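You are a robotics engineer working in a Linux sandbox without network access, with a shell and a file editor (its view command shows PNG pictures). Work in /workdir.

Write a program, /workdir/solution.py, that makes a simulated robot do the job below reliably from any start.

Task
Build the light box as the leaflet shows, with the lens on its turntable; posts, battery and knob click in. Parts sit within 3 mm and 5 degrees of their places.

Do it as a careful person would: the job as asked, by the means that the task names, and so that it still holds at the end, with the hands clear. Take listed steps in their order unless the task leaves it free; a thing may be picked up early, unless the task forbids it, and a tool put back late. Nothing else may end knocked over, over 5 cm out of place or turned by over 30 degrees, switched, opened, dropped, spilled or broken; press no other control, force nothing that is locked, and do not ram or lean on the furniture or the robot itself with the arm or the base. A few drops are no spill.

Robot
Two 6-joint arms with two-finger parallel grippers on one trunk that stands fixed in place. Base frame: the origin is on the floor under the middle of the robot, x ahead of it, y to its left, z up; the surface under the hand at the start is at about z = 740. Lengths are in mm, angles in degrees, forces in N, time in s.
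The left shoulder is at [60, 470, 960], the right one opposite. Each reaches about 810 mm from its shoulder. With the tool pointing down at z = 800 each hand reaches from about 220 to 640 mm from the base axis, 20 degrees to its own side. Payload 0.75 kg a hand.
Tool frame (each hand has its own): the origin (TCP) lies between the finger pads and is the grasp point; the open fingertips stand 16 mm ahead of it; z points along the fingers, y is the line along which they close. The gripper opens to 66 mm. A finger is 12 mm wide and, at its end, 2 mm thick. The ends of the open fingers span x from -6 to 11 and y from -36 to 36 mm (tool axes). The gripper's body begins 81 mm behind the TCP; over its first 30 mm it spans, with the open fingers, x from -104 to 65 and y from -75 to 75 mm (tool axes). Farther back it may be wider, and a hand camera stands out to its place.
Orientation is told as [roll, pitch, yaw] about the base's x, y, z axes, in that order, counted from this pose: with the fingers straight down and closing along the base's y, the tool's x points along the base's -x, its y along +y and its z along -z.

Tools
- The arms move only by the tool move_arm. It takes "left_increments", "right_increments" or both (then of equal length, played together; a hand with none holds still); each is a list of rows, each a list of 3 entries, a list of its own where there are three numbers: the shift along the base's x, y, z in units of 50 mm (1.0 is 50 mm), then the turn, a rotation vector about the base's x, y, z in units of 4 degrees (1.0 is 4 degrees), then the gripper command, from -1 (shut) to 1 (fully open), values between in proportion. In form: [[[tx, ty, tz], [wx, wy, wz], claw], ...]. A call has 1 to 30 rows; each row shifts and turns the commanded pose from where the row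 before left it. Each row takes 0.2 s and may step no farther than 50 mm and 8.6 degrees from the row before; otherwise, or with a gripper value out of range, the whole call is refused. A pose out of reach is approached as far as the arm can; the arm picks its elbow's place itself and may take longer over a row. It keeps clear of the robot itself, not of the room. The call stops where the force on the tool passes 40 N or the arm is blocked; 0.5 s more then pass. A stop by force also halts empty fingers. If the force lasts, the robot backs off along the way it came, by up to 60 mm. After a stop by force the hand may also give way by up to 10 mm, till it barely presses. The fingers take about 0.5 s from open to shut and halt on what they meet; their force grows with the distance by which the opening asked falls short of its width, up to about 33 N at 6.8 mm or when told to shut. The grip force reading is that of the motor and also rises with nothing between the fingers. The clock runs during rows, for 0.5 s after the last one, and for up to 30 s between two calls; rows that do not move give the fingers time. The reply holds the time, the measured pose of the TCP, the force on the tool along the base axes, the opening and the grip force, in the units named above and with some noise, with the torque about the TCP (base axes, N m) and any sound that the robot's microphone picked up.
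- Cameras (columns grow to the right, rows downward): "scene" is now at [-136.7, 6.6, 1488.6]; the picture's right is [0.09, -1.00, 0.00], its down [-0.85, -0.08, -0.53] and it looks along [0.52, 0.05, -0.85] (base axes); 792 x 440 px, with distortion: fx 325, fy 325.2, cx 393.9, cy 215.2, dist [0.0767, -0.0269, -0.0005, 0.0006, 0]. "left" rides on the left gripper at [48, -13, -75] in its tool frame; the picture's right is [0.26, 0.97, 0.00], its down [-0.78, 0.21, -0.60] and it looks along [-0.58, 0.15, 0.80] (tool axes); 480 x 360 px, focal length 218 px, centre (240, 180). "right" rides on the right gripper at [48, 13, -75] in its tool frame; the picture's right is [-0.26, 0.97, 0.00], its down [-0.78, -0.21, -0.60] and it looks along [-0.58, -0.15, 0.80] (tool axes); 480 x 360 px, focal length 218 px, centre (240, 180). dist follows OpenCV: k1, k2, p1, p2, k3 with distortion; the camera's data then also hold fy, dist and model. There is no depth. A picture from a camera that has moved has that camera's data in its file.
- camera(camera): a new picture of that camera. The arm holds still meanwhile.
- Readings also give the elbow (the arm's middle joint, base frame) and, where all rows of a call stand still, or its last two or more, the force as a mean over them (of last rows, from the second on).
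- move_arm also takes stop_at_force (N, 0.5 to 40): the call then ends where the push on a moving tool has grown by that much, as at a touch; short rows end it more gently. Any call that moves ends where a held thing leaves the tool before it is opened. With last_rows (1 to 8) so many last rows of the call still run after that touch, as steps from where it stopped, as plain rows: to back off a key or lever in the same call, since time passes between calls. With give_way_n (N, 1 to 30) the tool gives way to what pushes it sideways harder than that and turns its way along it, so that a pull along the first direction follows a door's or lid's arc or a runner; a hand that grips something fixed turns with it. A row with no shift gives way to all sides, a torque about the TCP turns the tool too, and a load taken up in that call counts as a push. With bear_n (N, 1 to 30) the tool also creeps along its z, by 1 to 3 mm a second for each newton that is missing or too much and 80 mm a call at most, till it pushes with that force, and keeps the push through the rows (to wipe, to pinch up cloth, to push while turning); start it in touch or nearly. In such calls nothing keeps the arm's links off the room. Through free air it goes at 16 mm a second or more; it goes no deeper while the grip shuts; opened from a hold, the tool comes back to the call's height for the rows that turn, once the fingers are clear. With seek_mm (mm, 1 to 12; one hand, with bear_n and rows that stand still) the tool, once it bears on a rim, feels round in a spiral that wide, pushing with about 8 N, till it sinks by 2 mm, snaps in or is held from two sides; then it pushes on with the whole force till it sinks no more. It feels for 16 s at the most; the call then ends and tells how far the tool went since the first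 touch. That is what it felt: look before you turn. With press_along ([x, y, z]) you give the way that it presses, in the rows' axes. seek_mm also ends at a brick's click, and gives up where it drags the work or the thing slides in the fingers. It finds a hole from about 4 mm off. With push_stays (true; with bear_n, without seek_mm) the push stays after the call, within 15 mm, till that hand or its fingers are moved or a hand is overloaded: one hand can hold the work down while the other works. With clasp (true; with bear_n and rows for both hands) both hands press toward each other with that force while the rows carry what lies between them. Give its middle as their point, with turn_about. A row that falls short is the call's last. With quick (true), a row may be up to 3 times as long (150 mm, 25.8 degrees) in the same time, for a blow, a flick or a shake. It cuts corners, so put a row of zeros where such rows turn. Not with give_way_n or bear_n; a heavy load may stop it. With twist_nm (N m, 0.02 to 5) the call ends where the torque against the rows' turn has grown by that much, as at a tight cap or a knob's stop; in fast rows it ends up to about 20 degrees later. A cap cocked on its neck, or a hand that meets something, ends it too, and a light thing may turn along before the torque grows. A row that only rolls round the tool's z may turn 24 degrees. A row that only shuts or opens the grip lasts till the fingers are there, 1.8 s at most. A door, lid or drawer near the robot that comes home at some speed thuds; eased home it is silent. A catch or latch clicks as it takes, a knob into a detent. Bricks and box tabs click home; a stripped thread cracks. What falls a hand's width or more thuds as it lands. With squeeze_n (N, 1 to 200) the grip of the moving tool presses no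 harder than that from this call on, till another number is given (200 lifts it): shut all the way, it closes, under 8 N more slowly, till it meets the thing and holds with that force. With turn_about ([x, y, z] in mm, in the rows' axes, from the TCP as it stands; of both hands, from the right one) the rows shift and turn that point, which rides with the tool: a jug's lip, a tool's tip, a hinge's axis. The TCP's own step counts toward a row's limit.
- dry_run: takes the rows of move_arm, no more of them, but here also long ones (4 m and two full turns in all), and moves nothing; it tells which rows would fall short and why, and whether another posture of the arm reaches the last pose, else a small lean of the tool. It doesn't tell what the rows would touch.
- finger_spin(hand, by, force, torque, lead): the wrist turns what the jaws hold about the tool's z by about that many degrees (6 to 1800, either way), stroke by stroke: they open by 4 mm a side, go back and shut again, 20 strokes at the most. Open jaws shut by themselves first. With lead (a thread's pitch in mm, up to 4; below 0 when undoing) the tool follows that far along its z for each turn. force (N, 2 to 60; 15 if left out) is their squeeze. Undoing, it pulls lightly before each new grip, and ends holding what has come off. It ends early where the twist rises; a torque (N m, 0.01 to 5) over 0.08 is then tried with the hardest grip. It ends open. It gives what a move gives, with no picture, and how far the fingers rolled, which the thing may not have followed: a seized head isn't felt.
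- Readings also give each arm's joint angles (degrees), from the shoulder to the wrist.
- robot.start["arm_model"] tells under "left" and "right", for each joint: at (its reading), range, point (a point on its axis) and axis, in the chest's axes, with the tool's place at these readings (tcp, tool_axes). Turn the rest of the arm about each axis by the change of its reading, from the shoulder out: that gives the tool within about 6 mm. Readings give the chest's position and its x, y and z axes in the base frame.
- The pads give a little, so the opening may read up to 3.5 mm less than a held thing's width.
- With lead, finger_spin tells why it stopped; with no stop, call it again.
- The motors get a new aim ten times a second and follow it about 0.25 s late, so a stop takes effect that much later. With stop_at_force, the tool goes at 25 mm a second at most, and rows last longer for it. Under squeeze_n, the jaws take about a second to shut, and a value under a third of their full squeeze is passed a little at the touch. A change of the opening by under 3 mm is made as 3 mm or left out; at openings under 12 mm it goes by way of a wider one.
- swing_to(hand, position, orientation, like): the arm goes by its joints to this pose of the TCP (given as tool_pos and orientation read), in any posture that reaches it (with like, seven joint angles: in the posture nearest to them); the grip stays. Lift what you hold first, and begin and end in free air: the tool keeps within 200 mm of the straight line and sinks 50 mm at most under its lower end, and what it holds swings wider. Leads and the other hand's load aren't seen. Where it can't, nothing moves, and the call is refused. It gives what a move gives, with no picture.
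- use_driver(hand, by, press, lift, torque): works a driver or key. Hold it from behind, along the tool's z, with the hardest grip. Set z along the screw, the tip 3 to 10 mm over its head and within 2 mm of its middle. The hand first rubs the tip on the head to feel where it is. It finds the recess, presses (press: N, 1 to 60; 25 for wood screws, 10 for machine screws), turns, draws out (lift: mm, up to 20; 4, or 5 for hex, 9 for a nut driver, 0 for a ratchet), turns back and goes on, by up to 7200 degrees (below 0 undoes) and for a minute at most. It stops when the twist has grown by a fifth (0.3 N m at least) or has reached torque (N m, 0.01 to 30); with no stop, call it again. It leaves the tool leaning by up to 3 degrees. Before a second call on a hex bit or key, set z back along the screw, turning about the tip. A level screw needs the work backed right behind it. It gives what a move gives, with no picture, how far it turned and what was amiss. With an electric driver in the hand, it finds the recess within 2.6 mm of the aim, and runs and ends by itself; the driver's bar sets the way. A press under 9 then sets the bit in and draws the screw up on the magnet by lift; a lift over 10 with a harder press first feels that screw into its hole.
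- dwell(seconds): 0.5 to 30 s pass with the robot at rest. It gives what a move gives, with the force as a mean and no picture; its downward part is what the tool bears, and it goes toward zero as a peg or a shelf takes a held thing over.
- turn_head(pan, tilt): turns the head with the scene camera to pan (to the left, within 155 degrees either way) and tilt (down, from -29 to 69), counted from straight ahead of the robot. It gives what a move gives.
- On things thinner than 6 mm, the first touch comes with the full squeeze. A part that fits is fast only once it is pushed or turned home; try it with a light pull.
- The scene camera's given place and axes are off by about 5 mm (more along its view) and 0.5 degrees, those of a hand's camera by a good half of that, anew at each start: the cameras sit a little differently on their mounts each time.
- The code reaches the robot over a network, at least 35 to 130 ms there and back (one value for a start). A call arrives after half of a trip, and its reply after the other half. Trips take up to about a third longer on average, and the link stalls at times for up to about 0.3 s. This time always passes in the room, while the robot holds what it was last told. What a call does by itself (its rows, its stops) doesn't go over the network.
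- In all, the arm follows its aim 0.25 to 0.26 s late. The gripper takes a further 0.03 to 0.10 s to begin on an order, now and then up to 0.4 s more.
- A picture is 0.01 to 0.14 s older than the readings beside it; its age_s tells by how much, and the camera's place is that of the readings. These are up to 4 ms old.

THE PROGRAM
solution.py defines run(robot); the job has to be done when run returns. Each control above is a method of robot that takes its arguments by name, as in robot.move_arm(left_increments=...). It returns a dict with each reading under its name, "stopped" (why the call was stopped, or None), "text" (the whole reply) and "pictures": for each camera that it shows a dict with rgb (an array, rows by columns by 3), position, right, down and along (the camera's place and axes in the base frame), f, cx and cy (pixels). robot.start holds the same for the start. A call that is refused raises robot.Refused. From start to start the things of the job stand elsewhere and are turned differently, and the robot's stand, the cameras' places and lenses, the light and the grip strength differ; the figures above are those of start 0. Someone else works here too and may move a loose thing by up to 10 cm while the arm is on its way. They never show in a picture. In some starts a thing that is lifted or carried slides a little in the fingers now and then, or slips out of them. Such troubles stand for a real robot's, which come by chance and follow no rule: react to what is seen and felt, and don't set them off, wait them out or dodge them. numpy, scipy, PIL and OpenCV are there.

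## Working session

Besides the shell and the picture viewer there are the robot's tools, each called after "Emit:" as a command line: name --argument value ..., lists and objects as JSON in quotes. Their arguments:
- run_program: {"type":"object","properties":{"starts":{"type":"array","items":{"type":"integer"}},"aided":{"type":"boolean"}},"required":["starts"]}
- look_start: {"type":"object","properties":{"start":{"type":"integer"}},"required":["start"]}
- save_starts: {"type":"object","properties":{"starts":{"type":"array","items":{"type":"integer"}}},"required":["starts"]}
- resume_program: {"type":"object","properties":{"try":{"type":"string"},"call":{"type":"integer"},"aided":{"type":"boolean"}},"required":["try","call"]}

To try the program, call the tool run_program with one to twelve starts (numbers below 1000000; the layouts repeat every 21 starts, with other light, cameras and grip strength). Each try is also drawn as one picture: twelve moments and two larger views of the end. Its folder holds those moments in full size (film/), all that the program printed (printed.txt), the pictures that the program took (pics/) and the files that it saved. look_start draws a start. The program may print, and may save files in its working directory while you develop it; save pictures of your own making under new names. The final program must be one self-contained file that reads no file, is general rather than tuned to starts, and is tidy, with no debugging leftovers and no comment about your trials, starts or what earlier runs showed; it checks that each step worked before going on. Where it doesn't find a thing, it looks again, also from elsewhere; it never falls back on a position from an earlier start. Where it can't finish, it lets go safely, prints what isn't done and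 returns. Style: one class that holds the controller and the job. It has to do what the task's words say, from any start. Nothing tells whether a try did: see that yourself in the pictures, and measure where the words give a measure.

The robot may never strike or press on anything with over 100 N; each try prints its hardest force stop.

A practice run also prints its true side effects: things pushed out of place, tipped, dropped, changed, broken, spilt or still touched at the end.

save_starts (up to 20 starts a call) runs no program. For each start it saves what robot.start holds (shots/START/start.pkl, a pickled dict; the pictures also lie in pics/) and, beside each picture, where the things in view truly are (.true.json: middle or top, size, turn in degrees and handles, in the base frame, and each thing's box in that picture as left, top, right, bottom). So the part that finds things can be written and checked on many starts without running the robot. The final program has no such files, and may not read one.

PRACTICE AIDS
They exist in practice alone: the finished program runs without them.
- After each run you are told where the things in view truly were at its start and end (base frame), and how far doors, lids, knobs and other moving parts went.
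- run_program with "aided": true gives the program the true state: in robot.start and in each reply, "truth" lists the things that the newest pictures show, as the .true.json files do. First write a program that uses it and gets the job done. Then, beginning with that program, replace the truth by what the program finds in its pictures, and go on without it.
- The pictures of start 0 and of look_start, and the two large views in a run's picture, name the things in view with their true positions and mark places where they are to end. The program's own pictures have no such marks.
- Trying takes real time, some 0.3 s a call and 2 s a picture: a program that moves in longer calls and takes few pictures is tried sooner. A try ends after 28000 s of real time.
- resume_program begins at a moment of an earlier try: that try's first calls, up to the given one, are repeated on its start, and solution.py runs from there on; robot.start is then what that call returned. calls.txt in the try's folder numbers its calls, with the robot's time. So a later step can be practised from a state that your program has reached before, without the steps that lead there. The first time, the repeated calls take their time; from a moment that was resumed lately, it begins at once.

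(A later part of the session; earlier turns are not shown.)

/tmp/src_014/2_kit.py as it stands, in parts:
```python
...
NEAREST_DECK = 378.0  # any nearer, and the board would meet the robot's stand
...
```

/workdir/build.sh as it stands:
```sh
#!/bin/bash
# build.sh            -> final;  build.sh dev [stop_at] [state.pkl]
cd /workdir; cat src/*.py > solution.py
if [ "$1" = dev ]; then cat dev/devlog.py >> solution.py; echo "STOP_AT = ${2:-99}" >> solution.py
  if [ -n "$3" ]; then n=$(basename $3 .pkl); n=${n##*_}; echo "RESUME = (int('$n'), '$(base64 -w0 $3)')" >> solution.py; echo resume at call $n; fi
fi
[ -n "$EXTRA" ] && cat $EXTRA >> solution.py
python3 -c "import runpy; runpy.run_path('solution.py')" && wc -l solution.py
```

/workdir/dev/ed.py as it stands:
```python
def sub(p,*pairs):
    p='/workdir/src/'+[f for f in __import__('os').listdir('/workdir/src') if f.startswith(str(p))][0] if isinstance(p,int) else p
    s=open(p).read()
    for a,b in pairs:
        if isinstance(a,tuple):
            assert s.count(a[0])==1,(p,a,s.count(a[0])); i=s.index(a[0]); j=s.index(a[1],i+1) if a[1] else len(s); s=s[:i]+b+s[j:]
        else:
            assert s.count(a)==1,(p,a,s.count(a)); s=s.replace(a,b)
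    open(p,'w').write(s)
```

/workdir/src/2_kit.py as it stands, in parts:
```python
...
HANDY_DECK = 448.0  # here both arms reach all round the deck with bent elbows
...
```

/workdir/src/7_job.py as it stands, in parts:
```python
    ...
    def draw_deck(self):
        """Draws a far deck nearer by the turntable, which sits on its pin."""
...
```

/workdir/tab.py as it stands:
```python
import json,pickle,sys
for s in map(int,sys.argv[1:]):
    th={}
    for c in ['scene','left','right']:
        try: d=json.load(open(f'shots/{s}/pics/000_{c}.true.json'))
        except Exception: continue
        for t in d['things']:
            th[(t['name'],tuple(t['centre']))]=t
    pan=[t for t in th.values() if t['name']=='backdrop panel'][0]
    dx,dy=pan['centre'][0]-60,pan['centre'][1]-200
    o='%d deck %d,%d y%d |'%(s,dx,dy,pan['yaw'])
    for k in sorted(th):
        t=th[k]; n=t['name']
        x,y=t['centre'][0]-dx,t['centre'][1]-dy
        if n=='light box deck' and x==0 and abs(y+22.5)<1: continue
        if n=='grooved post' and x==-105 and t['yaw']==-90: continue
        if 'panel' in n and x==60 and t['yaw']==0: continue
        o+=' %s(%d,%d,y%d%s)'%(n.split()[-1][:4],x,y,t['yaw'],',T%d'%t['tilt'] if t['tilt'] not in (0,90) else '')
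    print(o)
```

```bash
cd /workdir; sed -n 255,382p src/7_job.py
```

```text
            raise RuntimeError(f"no way to take the {part.name} as it must be held")
        if plan.taker:
            self.hand_over(arm, plan)
        else:
            self.set_down(arm, plan.pose)

    # ------------------------------------------------------------ pushing far parts nearer

    def within_reach(self, part):
        sort, T, room = part.kind, self.world(part), self.room_at_rest(part)
        return min(self.access(arm, sort, T, sort.grips, sort.widths, sort.rise, room, -1)[0].min() for arm in self.arms) < 6

    def push(self, arm, part, plan):
        """One stroke with the post that a hand holds."""
        def tool(pose, height):
            return shift(z=height) @ self.world(part) @ pose @ inv(stick.T)

        stick = arm.load
        tools = [tool(pose, height) for pose in (plan.start, plan.end) for height in (0, STICK_LIFT)]
        self.make_way(arm, tools)
        self.travel(arm, self.solve(arm, tools[1]))
        self.check_load(arm)
        self.inspect(np.vstack([self.outline(part)[:30], put(self.world(stick), POST.sights)]), part, stick,
                     arms=[self.other(arm)], others=self.sweep(arm, tools), nearest=170)
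        self.slide(arm, tool(plan.start, 20), 0.8)
        self.slide(arm, tool(plan.start, 0), 0.5)
        part.sure = False
        self.slide(arm, tool(plan.end, 0), 0)
        self.slide(arm, tool(plan.end @ frame(5 * unit((inv(plan.end) @ plan.start)[:3, 3])), STICK_LIFT), leeway=15)
        part.T = part.T @ plan.outcome

    def rake(self, part):
        """Pushes a part that no hand can take to where one can. A post serves as a stick and goes back to its rack."""
        sort = part.kind
        self.find(POST)
        plan = best_of(self.plan_rake(arm, part) for arm in self.arms)
        if plan is None:
            raise RuntimeError(f"the {sort.name} is out of reach")
        arm = plan.arm
        self.pick(plan.fetch)
        if not plan.fetch.direct:
            self.change_grip(plan.fetch.arm, plan.finals)
        for _ in range(16):
            plan = self.plan_push(arm, part)
            if plan is None:
                break
            self.push(arm, part, plan)
            self.examine(part)
            if not self.loose(sort):  # the other hand can't see there
                self.parts.append(part)
                break
            part = self.loose(sort)[0]
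            if self.within_reach(part):
                break
        self.put_back()

    # ------------------------------------------------------------ sliding the deck

    def shove(self, arm, way, force, free=0):
        """Goes along a way with a force. The deck goes along once the hand has gone the free part of it."""
        start = self.world(arm.tool)
        try:
            self.follow(arm, self.straight(arm, frame(way + free * unit(way)) @ self.aimed(arm)), 0, force)
        finally:
            gone = (self.world(arm.tool) - start)[:3, 3] * [1, 1, 0]
            self.deck.T = frame(max(norm(gone) - free, 0) * unit(gone)) @ self.deck.T
            self.doubt(self.deck, [3, 3, 0.1, 0.02, 0.02, 1 + norm(gone) / 15])
        arm.aim = arm.read
        self.look(arm)

    def draw_deck(self):
        """Draws a far deck nearer by the turntable, which sits on its pin."""
        def way():
            return (self.board.T - self.deck.T)[:3, 3] * [1, 1, 0] - draw * X

        draw = np.clip(self.board.T[0, 3] - HANDY_DECK, 0, LONGEST_DRAW)
        draw = draw if draw > 60 else min(draw, LEFT_MOVED - 6)
        if way()[0] > -20:
            return
        part = self.built(STEPS[0][1])
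        tools = each(self.world(part) @ TURNTABLE.turns, TURNTABLE.grips)
        plan = self.plan_stroke(tools, np.resize(TURNTABLE.costs, len(tools)), 58, way(), self.room(part))
        if plan is None:
            raise RuntimeError("no hand can draw the deck")
        arm, force = plan.arm, 10
        self.make_way(arm, [plan.tool, frame(way()) @ plan.tool])
        self.close_on(arm, part, inv(self.world(part)) @ plan.tool, 58)
        try:
            for _ in range(8):
                before = way()
                if before[0] > -12:
                    break
                self.shove(arm, before * min(0.7, 25 / norm(before)), force * unit(before) - 4 * Z)
                force += 1.5 * (norm(before - way()) < 4)
        finally:
            self.let_go(arm)
        self.look(arm, part)

    def return_deck(self):
        """Pushes the deck back toward its first place with both fingertips at its near side."""
        for force in (9, 11, 13, 15):
            moved = inv(self.deck.T) @ self.board.T
            if norm(moved[:2, 3]) < LEFT_MOVED or moved[0, 3] < 20:
                return
            way = (moved[0, 3] - 20) * self.deck.T[:3, 0]
            tools = self.deck.T @ shift(-120, -5, -10) @ pointing(0, np.arange(15, 46, 7.5)) @ frame(-TIP)
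            plan = self.plan_stroke(tools, np.zeros(len(tools)), WIDEST, way, self.room())
            if plan is None:
                break
            self.bring_tips(plan, WIDEST, self.deck)
            self.slide(plan.arm, plan.tool, 0.5)
            self.shove(plan.arm, way, force * unit(way), 7)
            self.ease(plan.arm)
            self.slide(plan.arm, shift(-20, 0, 25) @ self.aimed(plan.arm), leeway=15)
        raise RuntimeError("the deck does not slide back")

    def bring_tips(self, plan, gap, body):
        """Brings the fingertips over the place of a planned touch on a body, and corrects the plan by a look."""
        relative = inv(self.world(body)) @ plan.tool
        self.make_way(plan.arm, [plan.tool, shift(z=30) @ plan.tool])
        self.set_gap(plan.arm, gap)
        self.travel(plan.arm, self.solve(plan.arm, shift(z=20) @ plan.tool))
        self.look(plan.arm, *[body] * (body is not self.deck))
        plan.tool = self.world(body) @ relative
        self.slide(plan.arm, shift(z=13) @ plan.tool)

    # ------------------------------------------------------------ building in
```

```bash
cd /workdir; sed -n 383,653p src/7_job.py; grep -n "HANDY_DECK\|LONGEST_DRAW\|LEFT_MOVED" src/2_kit.py src/1_geometry.py
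```

```text
    def watch(self, arm, tools, sides):
        """Has the other hand look at where a load is about to go in. Tells whether it was seen."""
        part = arm.load
        under = [other for other in self.parts if other.kind is part.kind.under and other.place is not None]
        view = self.inspect(put(self.world(part), part.kind.sights), *under, part, arms=[self.other(arm)], sides=sides,
                            others=self.sweep(arm, tools), nearest=part.kind.nearest, slope=part.kind.slope)
        if view and not view.met[-1]:
            self.cov[part.at, part.at] += self.mishap(part) / 9
        return bool(view and view.met[-1])

    def stand_off(self, part, place):
        """How far each foot of a load is from where it belongs, in the axes of its place."""
        return put(inv(self.deck.T @ place) @ self.world(part), part.kind.feet) - part.kind.feet

    def height(self, part, place):
        return self.stand_off(part, place)[:, 2].max()

    def line_up(self, arm, place, tool, watch):
        """Brings a hovering load square and close over its place."""
        part, sort = arm.load, arm.load.kind
        self.slide(arm, tool(sort.entry + 13))
        if not self.look(self.other(arm), part).met[0]:
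            watch()
        for _ in range(3):
            if norm(np.ptp(self.stand_off(part, place)[:, :2], axis=0)) < 0.7 * sort.play:
                break
            self.slide(arm, tool(sort.entry + HOVER))
            self.slide(arm, tool(sort.entry + 13))
        self.settle(arm, tool(sort.entry + 3), -Z, put(part.T, sort.feet), 0.6 * sort.play)

    def lower(self, arm, place, tool, home, drop):
        """Takes a load down into its place, pushing where it sticks. Tells whether it got in."""
        part, sort, force = arm.load, arm.load.kind, 0
        for _ in range(24):
            before = self.height(part, place)
            if before < drop + (4 if sort.clicks or sort.grooved else 2):
                return True
            goal = max(before - np.clip(abs(sort.entry - 1.5 - before), 6, 40), drop - 1)
            if force:
                self.bear_down(arm, tool(before), force)
            else:
                self.steer(arm, tool(goal), -Z, put(part.T, sort.feet))
            if len(sort.feet) > 1 and sort.entry - 8 < before < sort.entry + 3:
                self.check_load(arm, self.other(arm))
            gone = before - self.height(part, place)
            force = 0 if gone > (1.2 if force else 0.35 * (before - goal)) else force + 6
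            if force > (12 if before < sort.entry - 6 else sort.shove):
                return before < np.clip(sort.entry - 6, 4, 70 if home else 10)
        return False

    def seat(self, arm, place, tool, home, watch):
        """Gives a lowered load the last push. Tells whether it is safe to let go."""
        part, sort = arm.load, arm.load.kind
        if sort.clicks and home:
            self.press(arm, tool(1), (14, 22, 29))
        elif not sort.grooved and self.height(part, place) < 4:
            self.steer(arm, tool(-2), -Z, put(part.T, sort.feet))
        if self.clicked or sort.grooved:
            return True
        self.ease(arm)
        seen = self.check_load(arm, self.other(arm)) or watch() or len(sort.feet) == 1
        aside = np.abs(self.stand_off(part, place)[:, :2]).max()
        return seen and aside < sort.play + 3 * (sort.entry > 0) and self.height(part, place) < max(sort.entry - 5, 3)

    def press(self, arm, tool, forces):
        """Pushes down, harder each time, till there is a click."""
        for force in forces:
            if self.clicked or self.bear_down(arm, tool, force) or self.world(arm.tool)[2, 3] < tool[2, 3] - 7:
                break
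        self.doubt(self.deck, [0.7, 0.7, 0.01, 0.01, 0.01, 0.2])

    def press_top(self, part):
        """Presses a part home with the fingertips; they stand on both sides of a post's pin."""
        gap, top = (10 if part.kind is POST else 0), 2 * part.kind.middle
        plan = self.plan_touch(put(self.world(part), [top])[0] + 14 * Z, gap, -14 * Z, -Z)
        plan.tool = shift(z=-14) @ plan.tool
        self.bring_tips(plan, gap, part)
        self.settle(plan.arm, shift(z=3) @ plan.tool, -Z, [TIP], 1.2)
        self.steer(plan.arm, plan.tool, -Z, [TIP])
        self.press(plan.arm, plan.tool, (14, 26, 34, 40, 48))
        self.ease(plan.arm)
        self.rise(plan.arm, 30)

    def insert(self, arm, place, grip, home, drop):
        """Lowers a load into a place, which is its home or else its rack, and lets go within a drop of the bottom."""
        part, sort, watcher = arm.load, arm.load.kind, self.other(arm)
        turn = min(sort.turns, key=lambda turn: norm(untwist(inv(self.deck.T @ place @ turn @ inv(part.T)) @ grip)))

        def tool(height):
            return shift(z=height) @ self.deck.T @ place @ turn @ inv(part.T)

        def watch():
            return self.watch(arm, tools, sides)

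        hover = sort.entry + HOVER
        tools = [tool(hover), tool(hover / 2), tool(drop), tool(drop) @ shift(z=-STAND_OFF)]
        self.make_way(arm, tools)
        self.travel(arm, self.solve(arm, tool(hover)))
        self.check_load(arm)
        self.clicked, sides = False, [unit(self.world(part)[:3, 3] - self.world(arm.camera)[:3, 3])]
        for attempt in range(10 if sort.grooved else 5):
            for views in range(3):
                if self.uncertainty(part) > sort.play / 3 or views == attempt % 2 == 0:
                    watch()
            self.line_up(arm, place @ turn, tool, watch)
            with suppress(InterruptedError):
                if self.lower(arm, place @ turn, tool, home, drop) and self.seat(arm, place @ turn, tool, home, watch):
                    break
            if self.clicked:
                break
            self.ease(arm)
            self.rise(arm, hover - 2 - self.stand_off(part, place @ turn)[:, 2].min())
            self.doubt(self.deck, [0.7, 0.7, 0.01, 0.01, 0.01, 0.15])
            self.check_load(arm, arm, watcher)
        else:
            raise RuntimeError(f"the {sort.name} does not go in")
        self.put_down(arm, self.deck if home else self.board, [1.2, 1.2, 1.5, 0.8, 0.8, 1])
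        if not home:
            part.T, part.fast = part.origin, True
        elif sort.entry:
            part.T = place @ turn

    def miss(self, part, place):
        """How far a part lies from a place: on the level, upward, and turned. And the place's like turn for it."""
        sort = part.kind
        errors = untwist(frame(-sort.middle) @ inv(place @ sort.turns) @ part.T @ frame(sort.middle))
        best = norm(errors[:, 3:]).argmin()
        error = errors[best]
        return np.array([norm(error[:2]), error[2], norm(error[3:5] if len(sort.turns) > 9 else error[3:])]), place @ sort.turns[best]

    def measure(self, part):
        """Fits a part from where the hands stand, else from a better place."""
        part.sure, sides = any([self.look(arm, part).met[0] for arm in self.arms]), []
        for _ in range(3):
            if not part.sure and (view := self.inspect(self.outline(part), part, sides=sides, nearest=part.kind.nearest, slope=part.kind.slope)):
                part.sure = bool(view.met[0])

    def confirm(self, part, place):
        """Books a part that was let go as built in, if it is: it has clicked, has been felt to run down its grooves, or is
        seen in place. One that has not clicked yet is pressed home first."""
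        sort = part.kind
        if sort.clicks and not self.clicked:
            self.measure(part)
            if (self.miss(part, place)[0] < [3, 7, 6]).all():
                self.press_top(part)
                self.doubt(part, [0.3, 0.3, 1.5, 0.3, 0.3, 0.3])
        if not (self.clicked or sort.grooved):
            self.measure(part)
        miss, exact = self.miss(part, place)
        if self.clicked or sort.grooved or sort.clicks and part.sure and (miss < [2, 0.8, 3]).all():
            part.T, part.fast = exact, True
            self.doubt(part, [0.2, 0.2, 0.2, 0.1, 0.1, 0.3], anew=True)
        elif sort.clicks or not part.sure or (miss > [min(1.5 + 0.4 * self.setbacks + sort.entry, 2.9), 2.9, 4]).any():
            raise RuntimeError(f"the {part.name} is not home")
        part.place = place

    def holder(self):
        return next((arm for arm in self.arms if arm.load), None)

    def deliver(self, place, home=True):
        """Puts the load into a place if the grip allows it, and tells so; else changes the grip."""
        arm = self.holder()
        part, sort = arm.load, arm.load.kind
        for drop in sort.drops if home else [0]:
            cost, tool = self.access(arm, sort, shift(z=drop) @ self.deck.T @ place, inv(part.T)[None], arm.width,
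                                     sort.entry + HOVER - drop, self.room(part), leeway=2)
            if cost[0] < 12:
                self.insert(arm, place, tool[0], home, drop)
                return True
        self.change_grip(arm, self.final_grips(part, place))
        return False

    def put_back(self):
        """Returns a load to where it was taken from."""
        for _ in range(3):
            arm = self.holder()
            if arm and arm.load.kind.colour:
                self.set_down(arm, self.board.T @ arm.load.origin)
            elif arm:
                self.deliver(inv(self.deck.T) @ self.board.T @ arm.load.origin, home=False)

    def step(self, sort, place):
        """One step of the leaflet."""
        if self.holder() and (self.holder().load.kind is not sort or sort.colour and self.setbacks % 3 == 2):
            self.put_back()
        if sort is LENS and not self.holder():
            self.draw_deck()
        for _ in range(6):
            if self.holder():
                part = self.holder().load
                if self.deliver(place):
                    return self.confirm(part, place)
            else:
                self.find(sort)
                parts = self.loose(sort)
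                parts = [part for part in parts if norm((self.world(part) - self.deck.T @ place)[:2, 3]) < 25] or parts
                if plan := self.plan_fetch(parts, self.final_grips(parts[0], place)):
                    self.pick(plan)
                elif sort.set_down:
                    self.rake(parts[0])
                else:
                    break
        raise RuntimeError(f"the {sort.name} can't be brought to its place")

    def recover(self):
        """After trouble: finds out what the hands still hold, and gets them clear."""
        for arm in self.arms:
            self.rest(arm)
            part = arm.load
            if part and part.parent is not arm.tool:
                self.let_go(arm)
            elif part and not self.holds(arm):
                self.abandon(arm)
            elif part:
                heights = np.arange(0, 161, 10)
                q = self.solve(arm, shift(z=heights) @ self.aimed(arm))
                if height := heights[(self.clearance(arm, q, arm.gap, self.room(part), part) > 3).argmax()]:
                    self.rise(arm, height)

    def persist(self, action, *arguments, tries=7):
        """Tries an action till it works. Tells whether it did."""
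        for self.setbacks in range(tries):
            try:
                if self.setbacks:
                    self.recover()
                action(*arguments)
                return True
            except (RuntimeError, InterruptedError, self.robot.Refused) as trouble:
                print(f"Trouble: {trouble}.")
        return False

    def review(self):
        """Looks over the finished work and strikes off what has come out of place."""
        def astray(part):
            return (self.miss(part, part.place)[0] > [3, 3, 5]).any()

        lying, sides, seen = [part for part in self.parts if part.place is not None and not part.fast], [], False
        for part in lying:
            self.doubt(part, [1, 1, 1, 0.5, 0.5, 0.5])
        for _ in range(2):
            view = self.inspect(put(self.deck.T, grid([-95, 0, 95], [-85, 0, 85], [80, 170])), *lying, sides=sides, nearest=240)
            seen = seen | (np.array(view.met if view else [0] * len(lying)) > 0)
        for part, found in zip(lying, seen):
            if astray(part) or not found:
                part.T = self.miss(part, part.place)[1]
                self.doubt(part, [2, 2, 2, 1, 1, 1], anew=True)
                view = self.inspect(self.outline(part), part, nearest=part.kind.nearest)
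                if view and view.met[0] and astray(part):
                    part.place = None

    def empty_hands(self):
        self.recover()
        self.put_back()

    def build(self):
        if self.persist(self.survey, tries=2):
            for _ in range(2):
                if not all(self.built(place) or self.persist(self.step, sort, place) for sort, place in STEPS):
                    break
                self.persist(self.review, tries=2)
                if all(self.built(place) for _, place in STEPS):
                    break
            self.persist(self.empty_hands, tries=2)
            self.persist(self.return_deck, tries=3)
            self.persist(self.park, *self.arms, tries=2)
        undone = [sort.name for sort, place in STEPS if not self.built(place)]
        print("Not done: " + ", ".join(undone) + "." if undone else "The light box is built.")


def run(robot):
    LightBoxBuilder(robot).build()
src/2_kit.py:9:HANDY_DECK = 448.0  # here both arms reach all round the deck with bent elbows
src/2_kit.py:10:LONGEST_DRAW = 70.0  # any farther, and the near posts would stand beyond the board's edge
src/2_kit.py:11:LEFT_MOVED = 44.0  # how far from its first place the deck may stay
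```

```bash
cd /workdir; for n in $(seq 0 20); do echo "L$n: $(python3 tab.py $n 2>/dev/null | tail -n +1 | tr -s ' ' | tr '\n' ';' | cut -c1-230) | pushes: $(grep -c ' push' /tmp/sim$n.txt 2>/dev/null)"; done; cat dev/all.sh
```

```text
L0: 0 deck 440,-15 y0 | knob(152,-112,y3) batt(162,139,y178) bar(60,-365,y0) bar(60,-310,y0) lens(-124,-358,y-4) rail(60,-255,y-90) rail(60,-205,y-90) turn(-124,-230,y-123); | pushes: 1
L1: 1 deck 490,-15 y0 | knob(123,164,y41) batt(181,-150,y55) bar(39,-415,y13,T9) bar(60,-310,y0) lens(-135,-331,y-68) rail(60,-255,y-90) rail(60,-205,y-90) turn(-177,-107,y-176,T14); | pushes: 2
L2: 2 deck 490,-65 y0 | knob(155,113,y-162) batt(154,17,y-18) bar(60,-365,y0) bar(74,-324,y179) lens(-125,-318,y-2) rail(60,-255,y-90) rail(60,-205,y-90) turn(-170,-205,y-148,T20); | pushes: 3
L3: 3 deck 490,-115 y0 | knob(180,-112,y-121) batt(173,-39,y-6) bar(60,-365,y0) bar(100,-293,y-179) lens(-122,-330,y69) rail(60,-255,y-90) rail(60,-205,y-90) turn(-176,9,y-110,T15); | pushes: 0
L4: 4 deck 490,35 y0 | batt(151,1,y-170) bar(32,-311,y179) bar(120,-389,y-177) boar(20,0,y-90) lens(-94,-385,y37) rail(60,-205,y-90) rail(66,-242,y93) turn(-175,-149,y103,T15); | pushes: 1
L5: 5 deck 440,35 y0 | knob(149,-16,y-51) batt(168,-118,y-110) bar(60,-310,y0) bar(78,-388,y19) lens(-125,-391,y-56) rail(60,-255,y-90) rail(60,-205,y-90) turn(-143,-266,y139); | pushes: 0
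L6: 6 deck 490,-115 y0 | knob(184,35,y26) batt(64,150,y82) bar(60,-365,y0) bar(109,-319,y-3) lens(-132,-311,y2) rail(60,-255,y-90) rail(60,-205,y-90) turn(-166,-230,y-148,T26); | pushes: 2
L7: 7 deck 540,-15 y0 | knob(164,166,y-156) batt(154,-144,y137) bar(60,-365,y0) bar(60,-310,y0) lens(-130,-346,y75) rail(60,-205,y-90) rail(76,-255,y99) turn(-137,-248,y62); | pushes: 2
L8: 8 deck 440,-115 y0 | knob(193,224,y-116) batt(145,-40,y-106) bar(60,-310,y0) bar(72,-368,y-1) boar(20,0,y-90) lens(-96,-364,y72) rail(60,-255,y-90) rail(60,-205,y-90) turn(-138,-218,y-37); | pushes: 1
L9: 9 deck 490,-65 y0 | knob(179,256,y117) batt(77,155,y178) bar(-4,-415,y-33) bar(60,-310,y0) lens(-105,-285,y0) rail(60,-255,y-90) rail(60,-205,y-90) turn(-177,-143,y-89,T14); | pushes: 3
L10: 10 deck 540,-65 y0 | batt(169,-103,y-156) bar(60,-365,y0) bar(60,-310,y0) boar(20,0,y-90) lens(-93,-276,y150) rail(60,-255,y-90) rail(60,-205,y-90) turn(-139,-376,y155); | pushes: 1
L11: 11 deck 490,-65 y0 | knob(217,-237,y-64) batt(155,-64,y6) bar(60,-365,y0) bar(60,-310,y0) lens(-105,-300,y-90) rail(60,-255,y-90) rail(60,-205,y-90) turn(-167,-180,y173,T23); | pushes: 0
L12: 12 deck 440,-115 y0 | knob(190,-134,y-101) batt(180,-30,y-108) bar(60,-365,y0) bar(60,-310,y0) lens(-108,-378,y-64) rail(60,-205,y-90) rail(65,-421,y96) turn(-151,-219,y-42); | pushes: 0
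L13: 13 deck 490,-65 y0 | knob(70,154,y-167) batt(164,102,y-87) bar(-79,-396,y7) bar(60,-310,y0) lens(-105,-300,y-90) rail(60,-255,y-90) rail(60,-205,y-90) turn(-169,-151,y-98,T20); | pushes: 5
L14: 14 deck 540,-15 y0 | knob(83,137,y-112) batt(150,105,y173) bar(60,-365,y0) bar(60,-310,y0) lens(-105,-300,y-90) rail(60,-205,y-90) rail(87,-263,y-84) turn(-176,-8,y64,T15); | pushes: 10
L15: 15 deck 490,-65 y0 | knob(135,146,y-180) batt(168,-131,y122) bar(60,-365,y0) bar(60,-310,y0) lens(-109,-387,y173) rail(60,-255,y-90) rail(60,-205,y-90) turn(-173,-42,y-163,T17); | pushes: 2
L16: 16 deck 540,-15 y0 | knob(147,107,y-148) batt(157,-117,y90) bar(60,-310,y0) bar(102,-387,y-23) lens(-123,-310,y118) rail(60,-255,y-90) rail(60,-205,y-90) turn(-178,-56,y-167,T14); | pushes: 5
L17: 17 deck 440,-165 y0 | knob(104,153,y-97) batt(154,-111,y13) bar(-77,-394,y172) bar(60,-310,y0) lens(-105,-300,y-90) rail(60,-255,y-90) rail(60,-205,y-90) turn(-105,-215,y-90); | pushes: 0
L18: 18 deck 440,-15 y0 | knob(140,-6,y165) batt(166,140,y-107) bar(60,-310,y0) bar(111,-361,y-2) lens(-109,-371,y41) rail(60,-255,y-90) rail(60,-205,y-90) turn(-153,-267,y-45); | pushes: 3
L19: 19 deck 540,-65 y0 | batt(163,-147,y156) bar(60,-365,y0) bar(60,-310,y0) boar(20,0,y-90) lens(-91,-395,y-1) rail(60,-255,y-90) rail(60,-205,y-90) turn(-172,-259,y86,T17); | pushes: 2
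L20: 20 deck 490,-165 y0 | knob(211,-228,y42,T26) batt(138,128,y-154) bar(60,-365,y0) bar(60,-310,y0) lens(-95,-373,y-149) rail(60,-255,y-90) rail(147,-119,y-180) turn(-170,-133,y131,T19); | pushes: 0
#!/bin/bash
# all.sh [layouts]: mock on two cores
export OMP_NUM_THREADS=1 OPENBLAS_NUM_THREADS=1; L=(${@:-$(seq 0 20)}); h=$(( (${#L[@]}+1)/2 ))
python3 sim.py ${L[@]:0:h} > /tmp/a.txt 2>&1 & python3 sim.py ${L[@]:h} > /tmp/b.txt 2>&1; wait
cat /tmp/a.txt /tmp/b.txt | sed -E 's/## TROUBLE//g; s/The light box is built/OK/; s/## GAVE UP step/XX/g' | cut -c1-${W:-260}
```

```bash
cd /workdir/dev; python3 - <<'E'
from ed import sub
sub(5,("brushes = np.maximum(np.minimum(gaps[:, :1], 5) -","brushes = np.maximum(np.minimum(gaps[:, :1], 11 if is_round else 5) -"))
sub(7,("""        if plan is None:
            raise RuntimeError(f"the {sort.name} is out of reach")""","""        if plan is None:
            self.draw_deck(NEAREST_DECK)
            raise RuntimeError(f"the {sort.name} is out of reach")"""),
("""    def draw_deck(self):
        \"\"\"Draws a far deck nearer by the turntable, which sits on its pin.\"\"\"""","""    def draw_deck(self, x):
        \"\"\"Draws the deck toward a nearer place by the turntable, which sits on its pin.\"\"\""""),
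("self.board.T[0, 3] - HANDY_DECK, 0,","self.board.T[0, 3] - x, 0,"),
("            self.draw_deck()\n","            self.draw_deck(HANDY_DECK)\n"))
sub(2,("LONGEST_DRAW = 70.0","NEAREST_DECK = 400.0  # here it leaves room to get at what lies behind it\nLONGEST_DRAW = 70.0"))
E
grep -n "draw_deck" devlog.py sim.py; cd ..; ./build.sh dev; cd dev; STOP=4 W=200 ./all.sh 2 1 13 14 15 16 7 9 4 10 19 8
```

```text
devlog.py:141:for _n in 'change_grip calibrate take_stock search examine pick hand_over set_down rake put_back draw_deck return_deck press_top insert review abandon recover empty_hands'.split():
2367 solution.py
2 t437 calls196 pics72 cpu37 |0 1r |1~~ 0r |2 R 1*l R 0*r 3r |3 R 1*l 7S 3r   slide right [492.9 -229.1 85
1 t360 calls162 pics61 cpu24 |0 1l |1~~ 0r |2 R 1**l 8S 2r |3 7S 4r   slide right [492.3 -189.9 84
13 t374 calls167 pics62 cpu22 |0 1r |1~~ 0r |2 R 1**l 6r |3 R 1*l 4r   slide right [492.8 -243.7 84
14 t633 calls266 pics96 cpu51 |0 1r |1~~~ 0r |2 R 1**l R 3***r 4r |3 R 1***l R 3**r 4r   slide right [512.9 -189.7 84
15 t324 calls147 pics57 cpu19 |0 1r |1~~ 0r |2 R 1**l 6r |3 13S 4r   slide right [492.7 -239.9 84
16 t446 calls196 pics73 cpu29 |0 1r |1~~~ 1r |2 R 1***l 4r |3 R 3**r 14S 4r   slide right [513.0 -194.0 83
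7 t388 calls171 pics62 cpu21 |0 1r |1~~~ 1r |2 R 1**l 8S 2r |3 14S 4r   slide right [513.0 -194.1 83
9 t441 calls186 pics66 cpu32 |0 1r |1~~ 0r |2 R 1*l 8S 2r |3 R 1**l 3r   slide right [492.9 -243.9 83
4 t324 calls145 pics54 cpu22 |0 1l |1~~ 1r |2 4l |3 R 1*l 8S 4r   slide right [492.9 -144.1 83
10 t328 calls146 pics55 cpu19 |0 1r |1~~~ 0r |2 R 1*l 8S 2r |3 3r   slide right [513.0 -244.0 83
19 t427 calls181 pics64 cpu21 |0 2r |1~~~ 0r |2 R 1*l 8S 2r |3 R 0*r 3r   slide right [513.0 -244.0 83
8 t277 calls127 pics50 cpu16 |0 0r |1 0r |2 R 1*l 6r |3 14S 4r   slide right [477.0 -294.0 83
```

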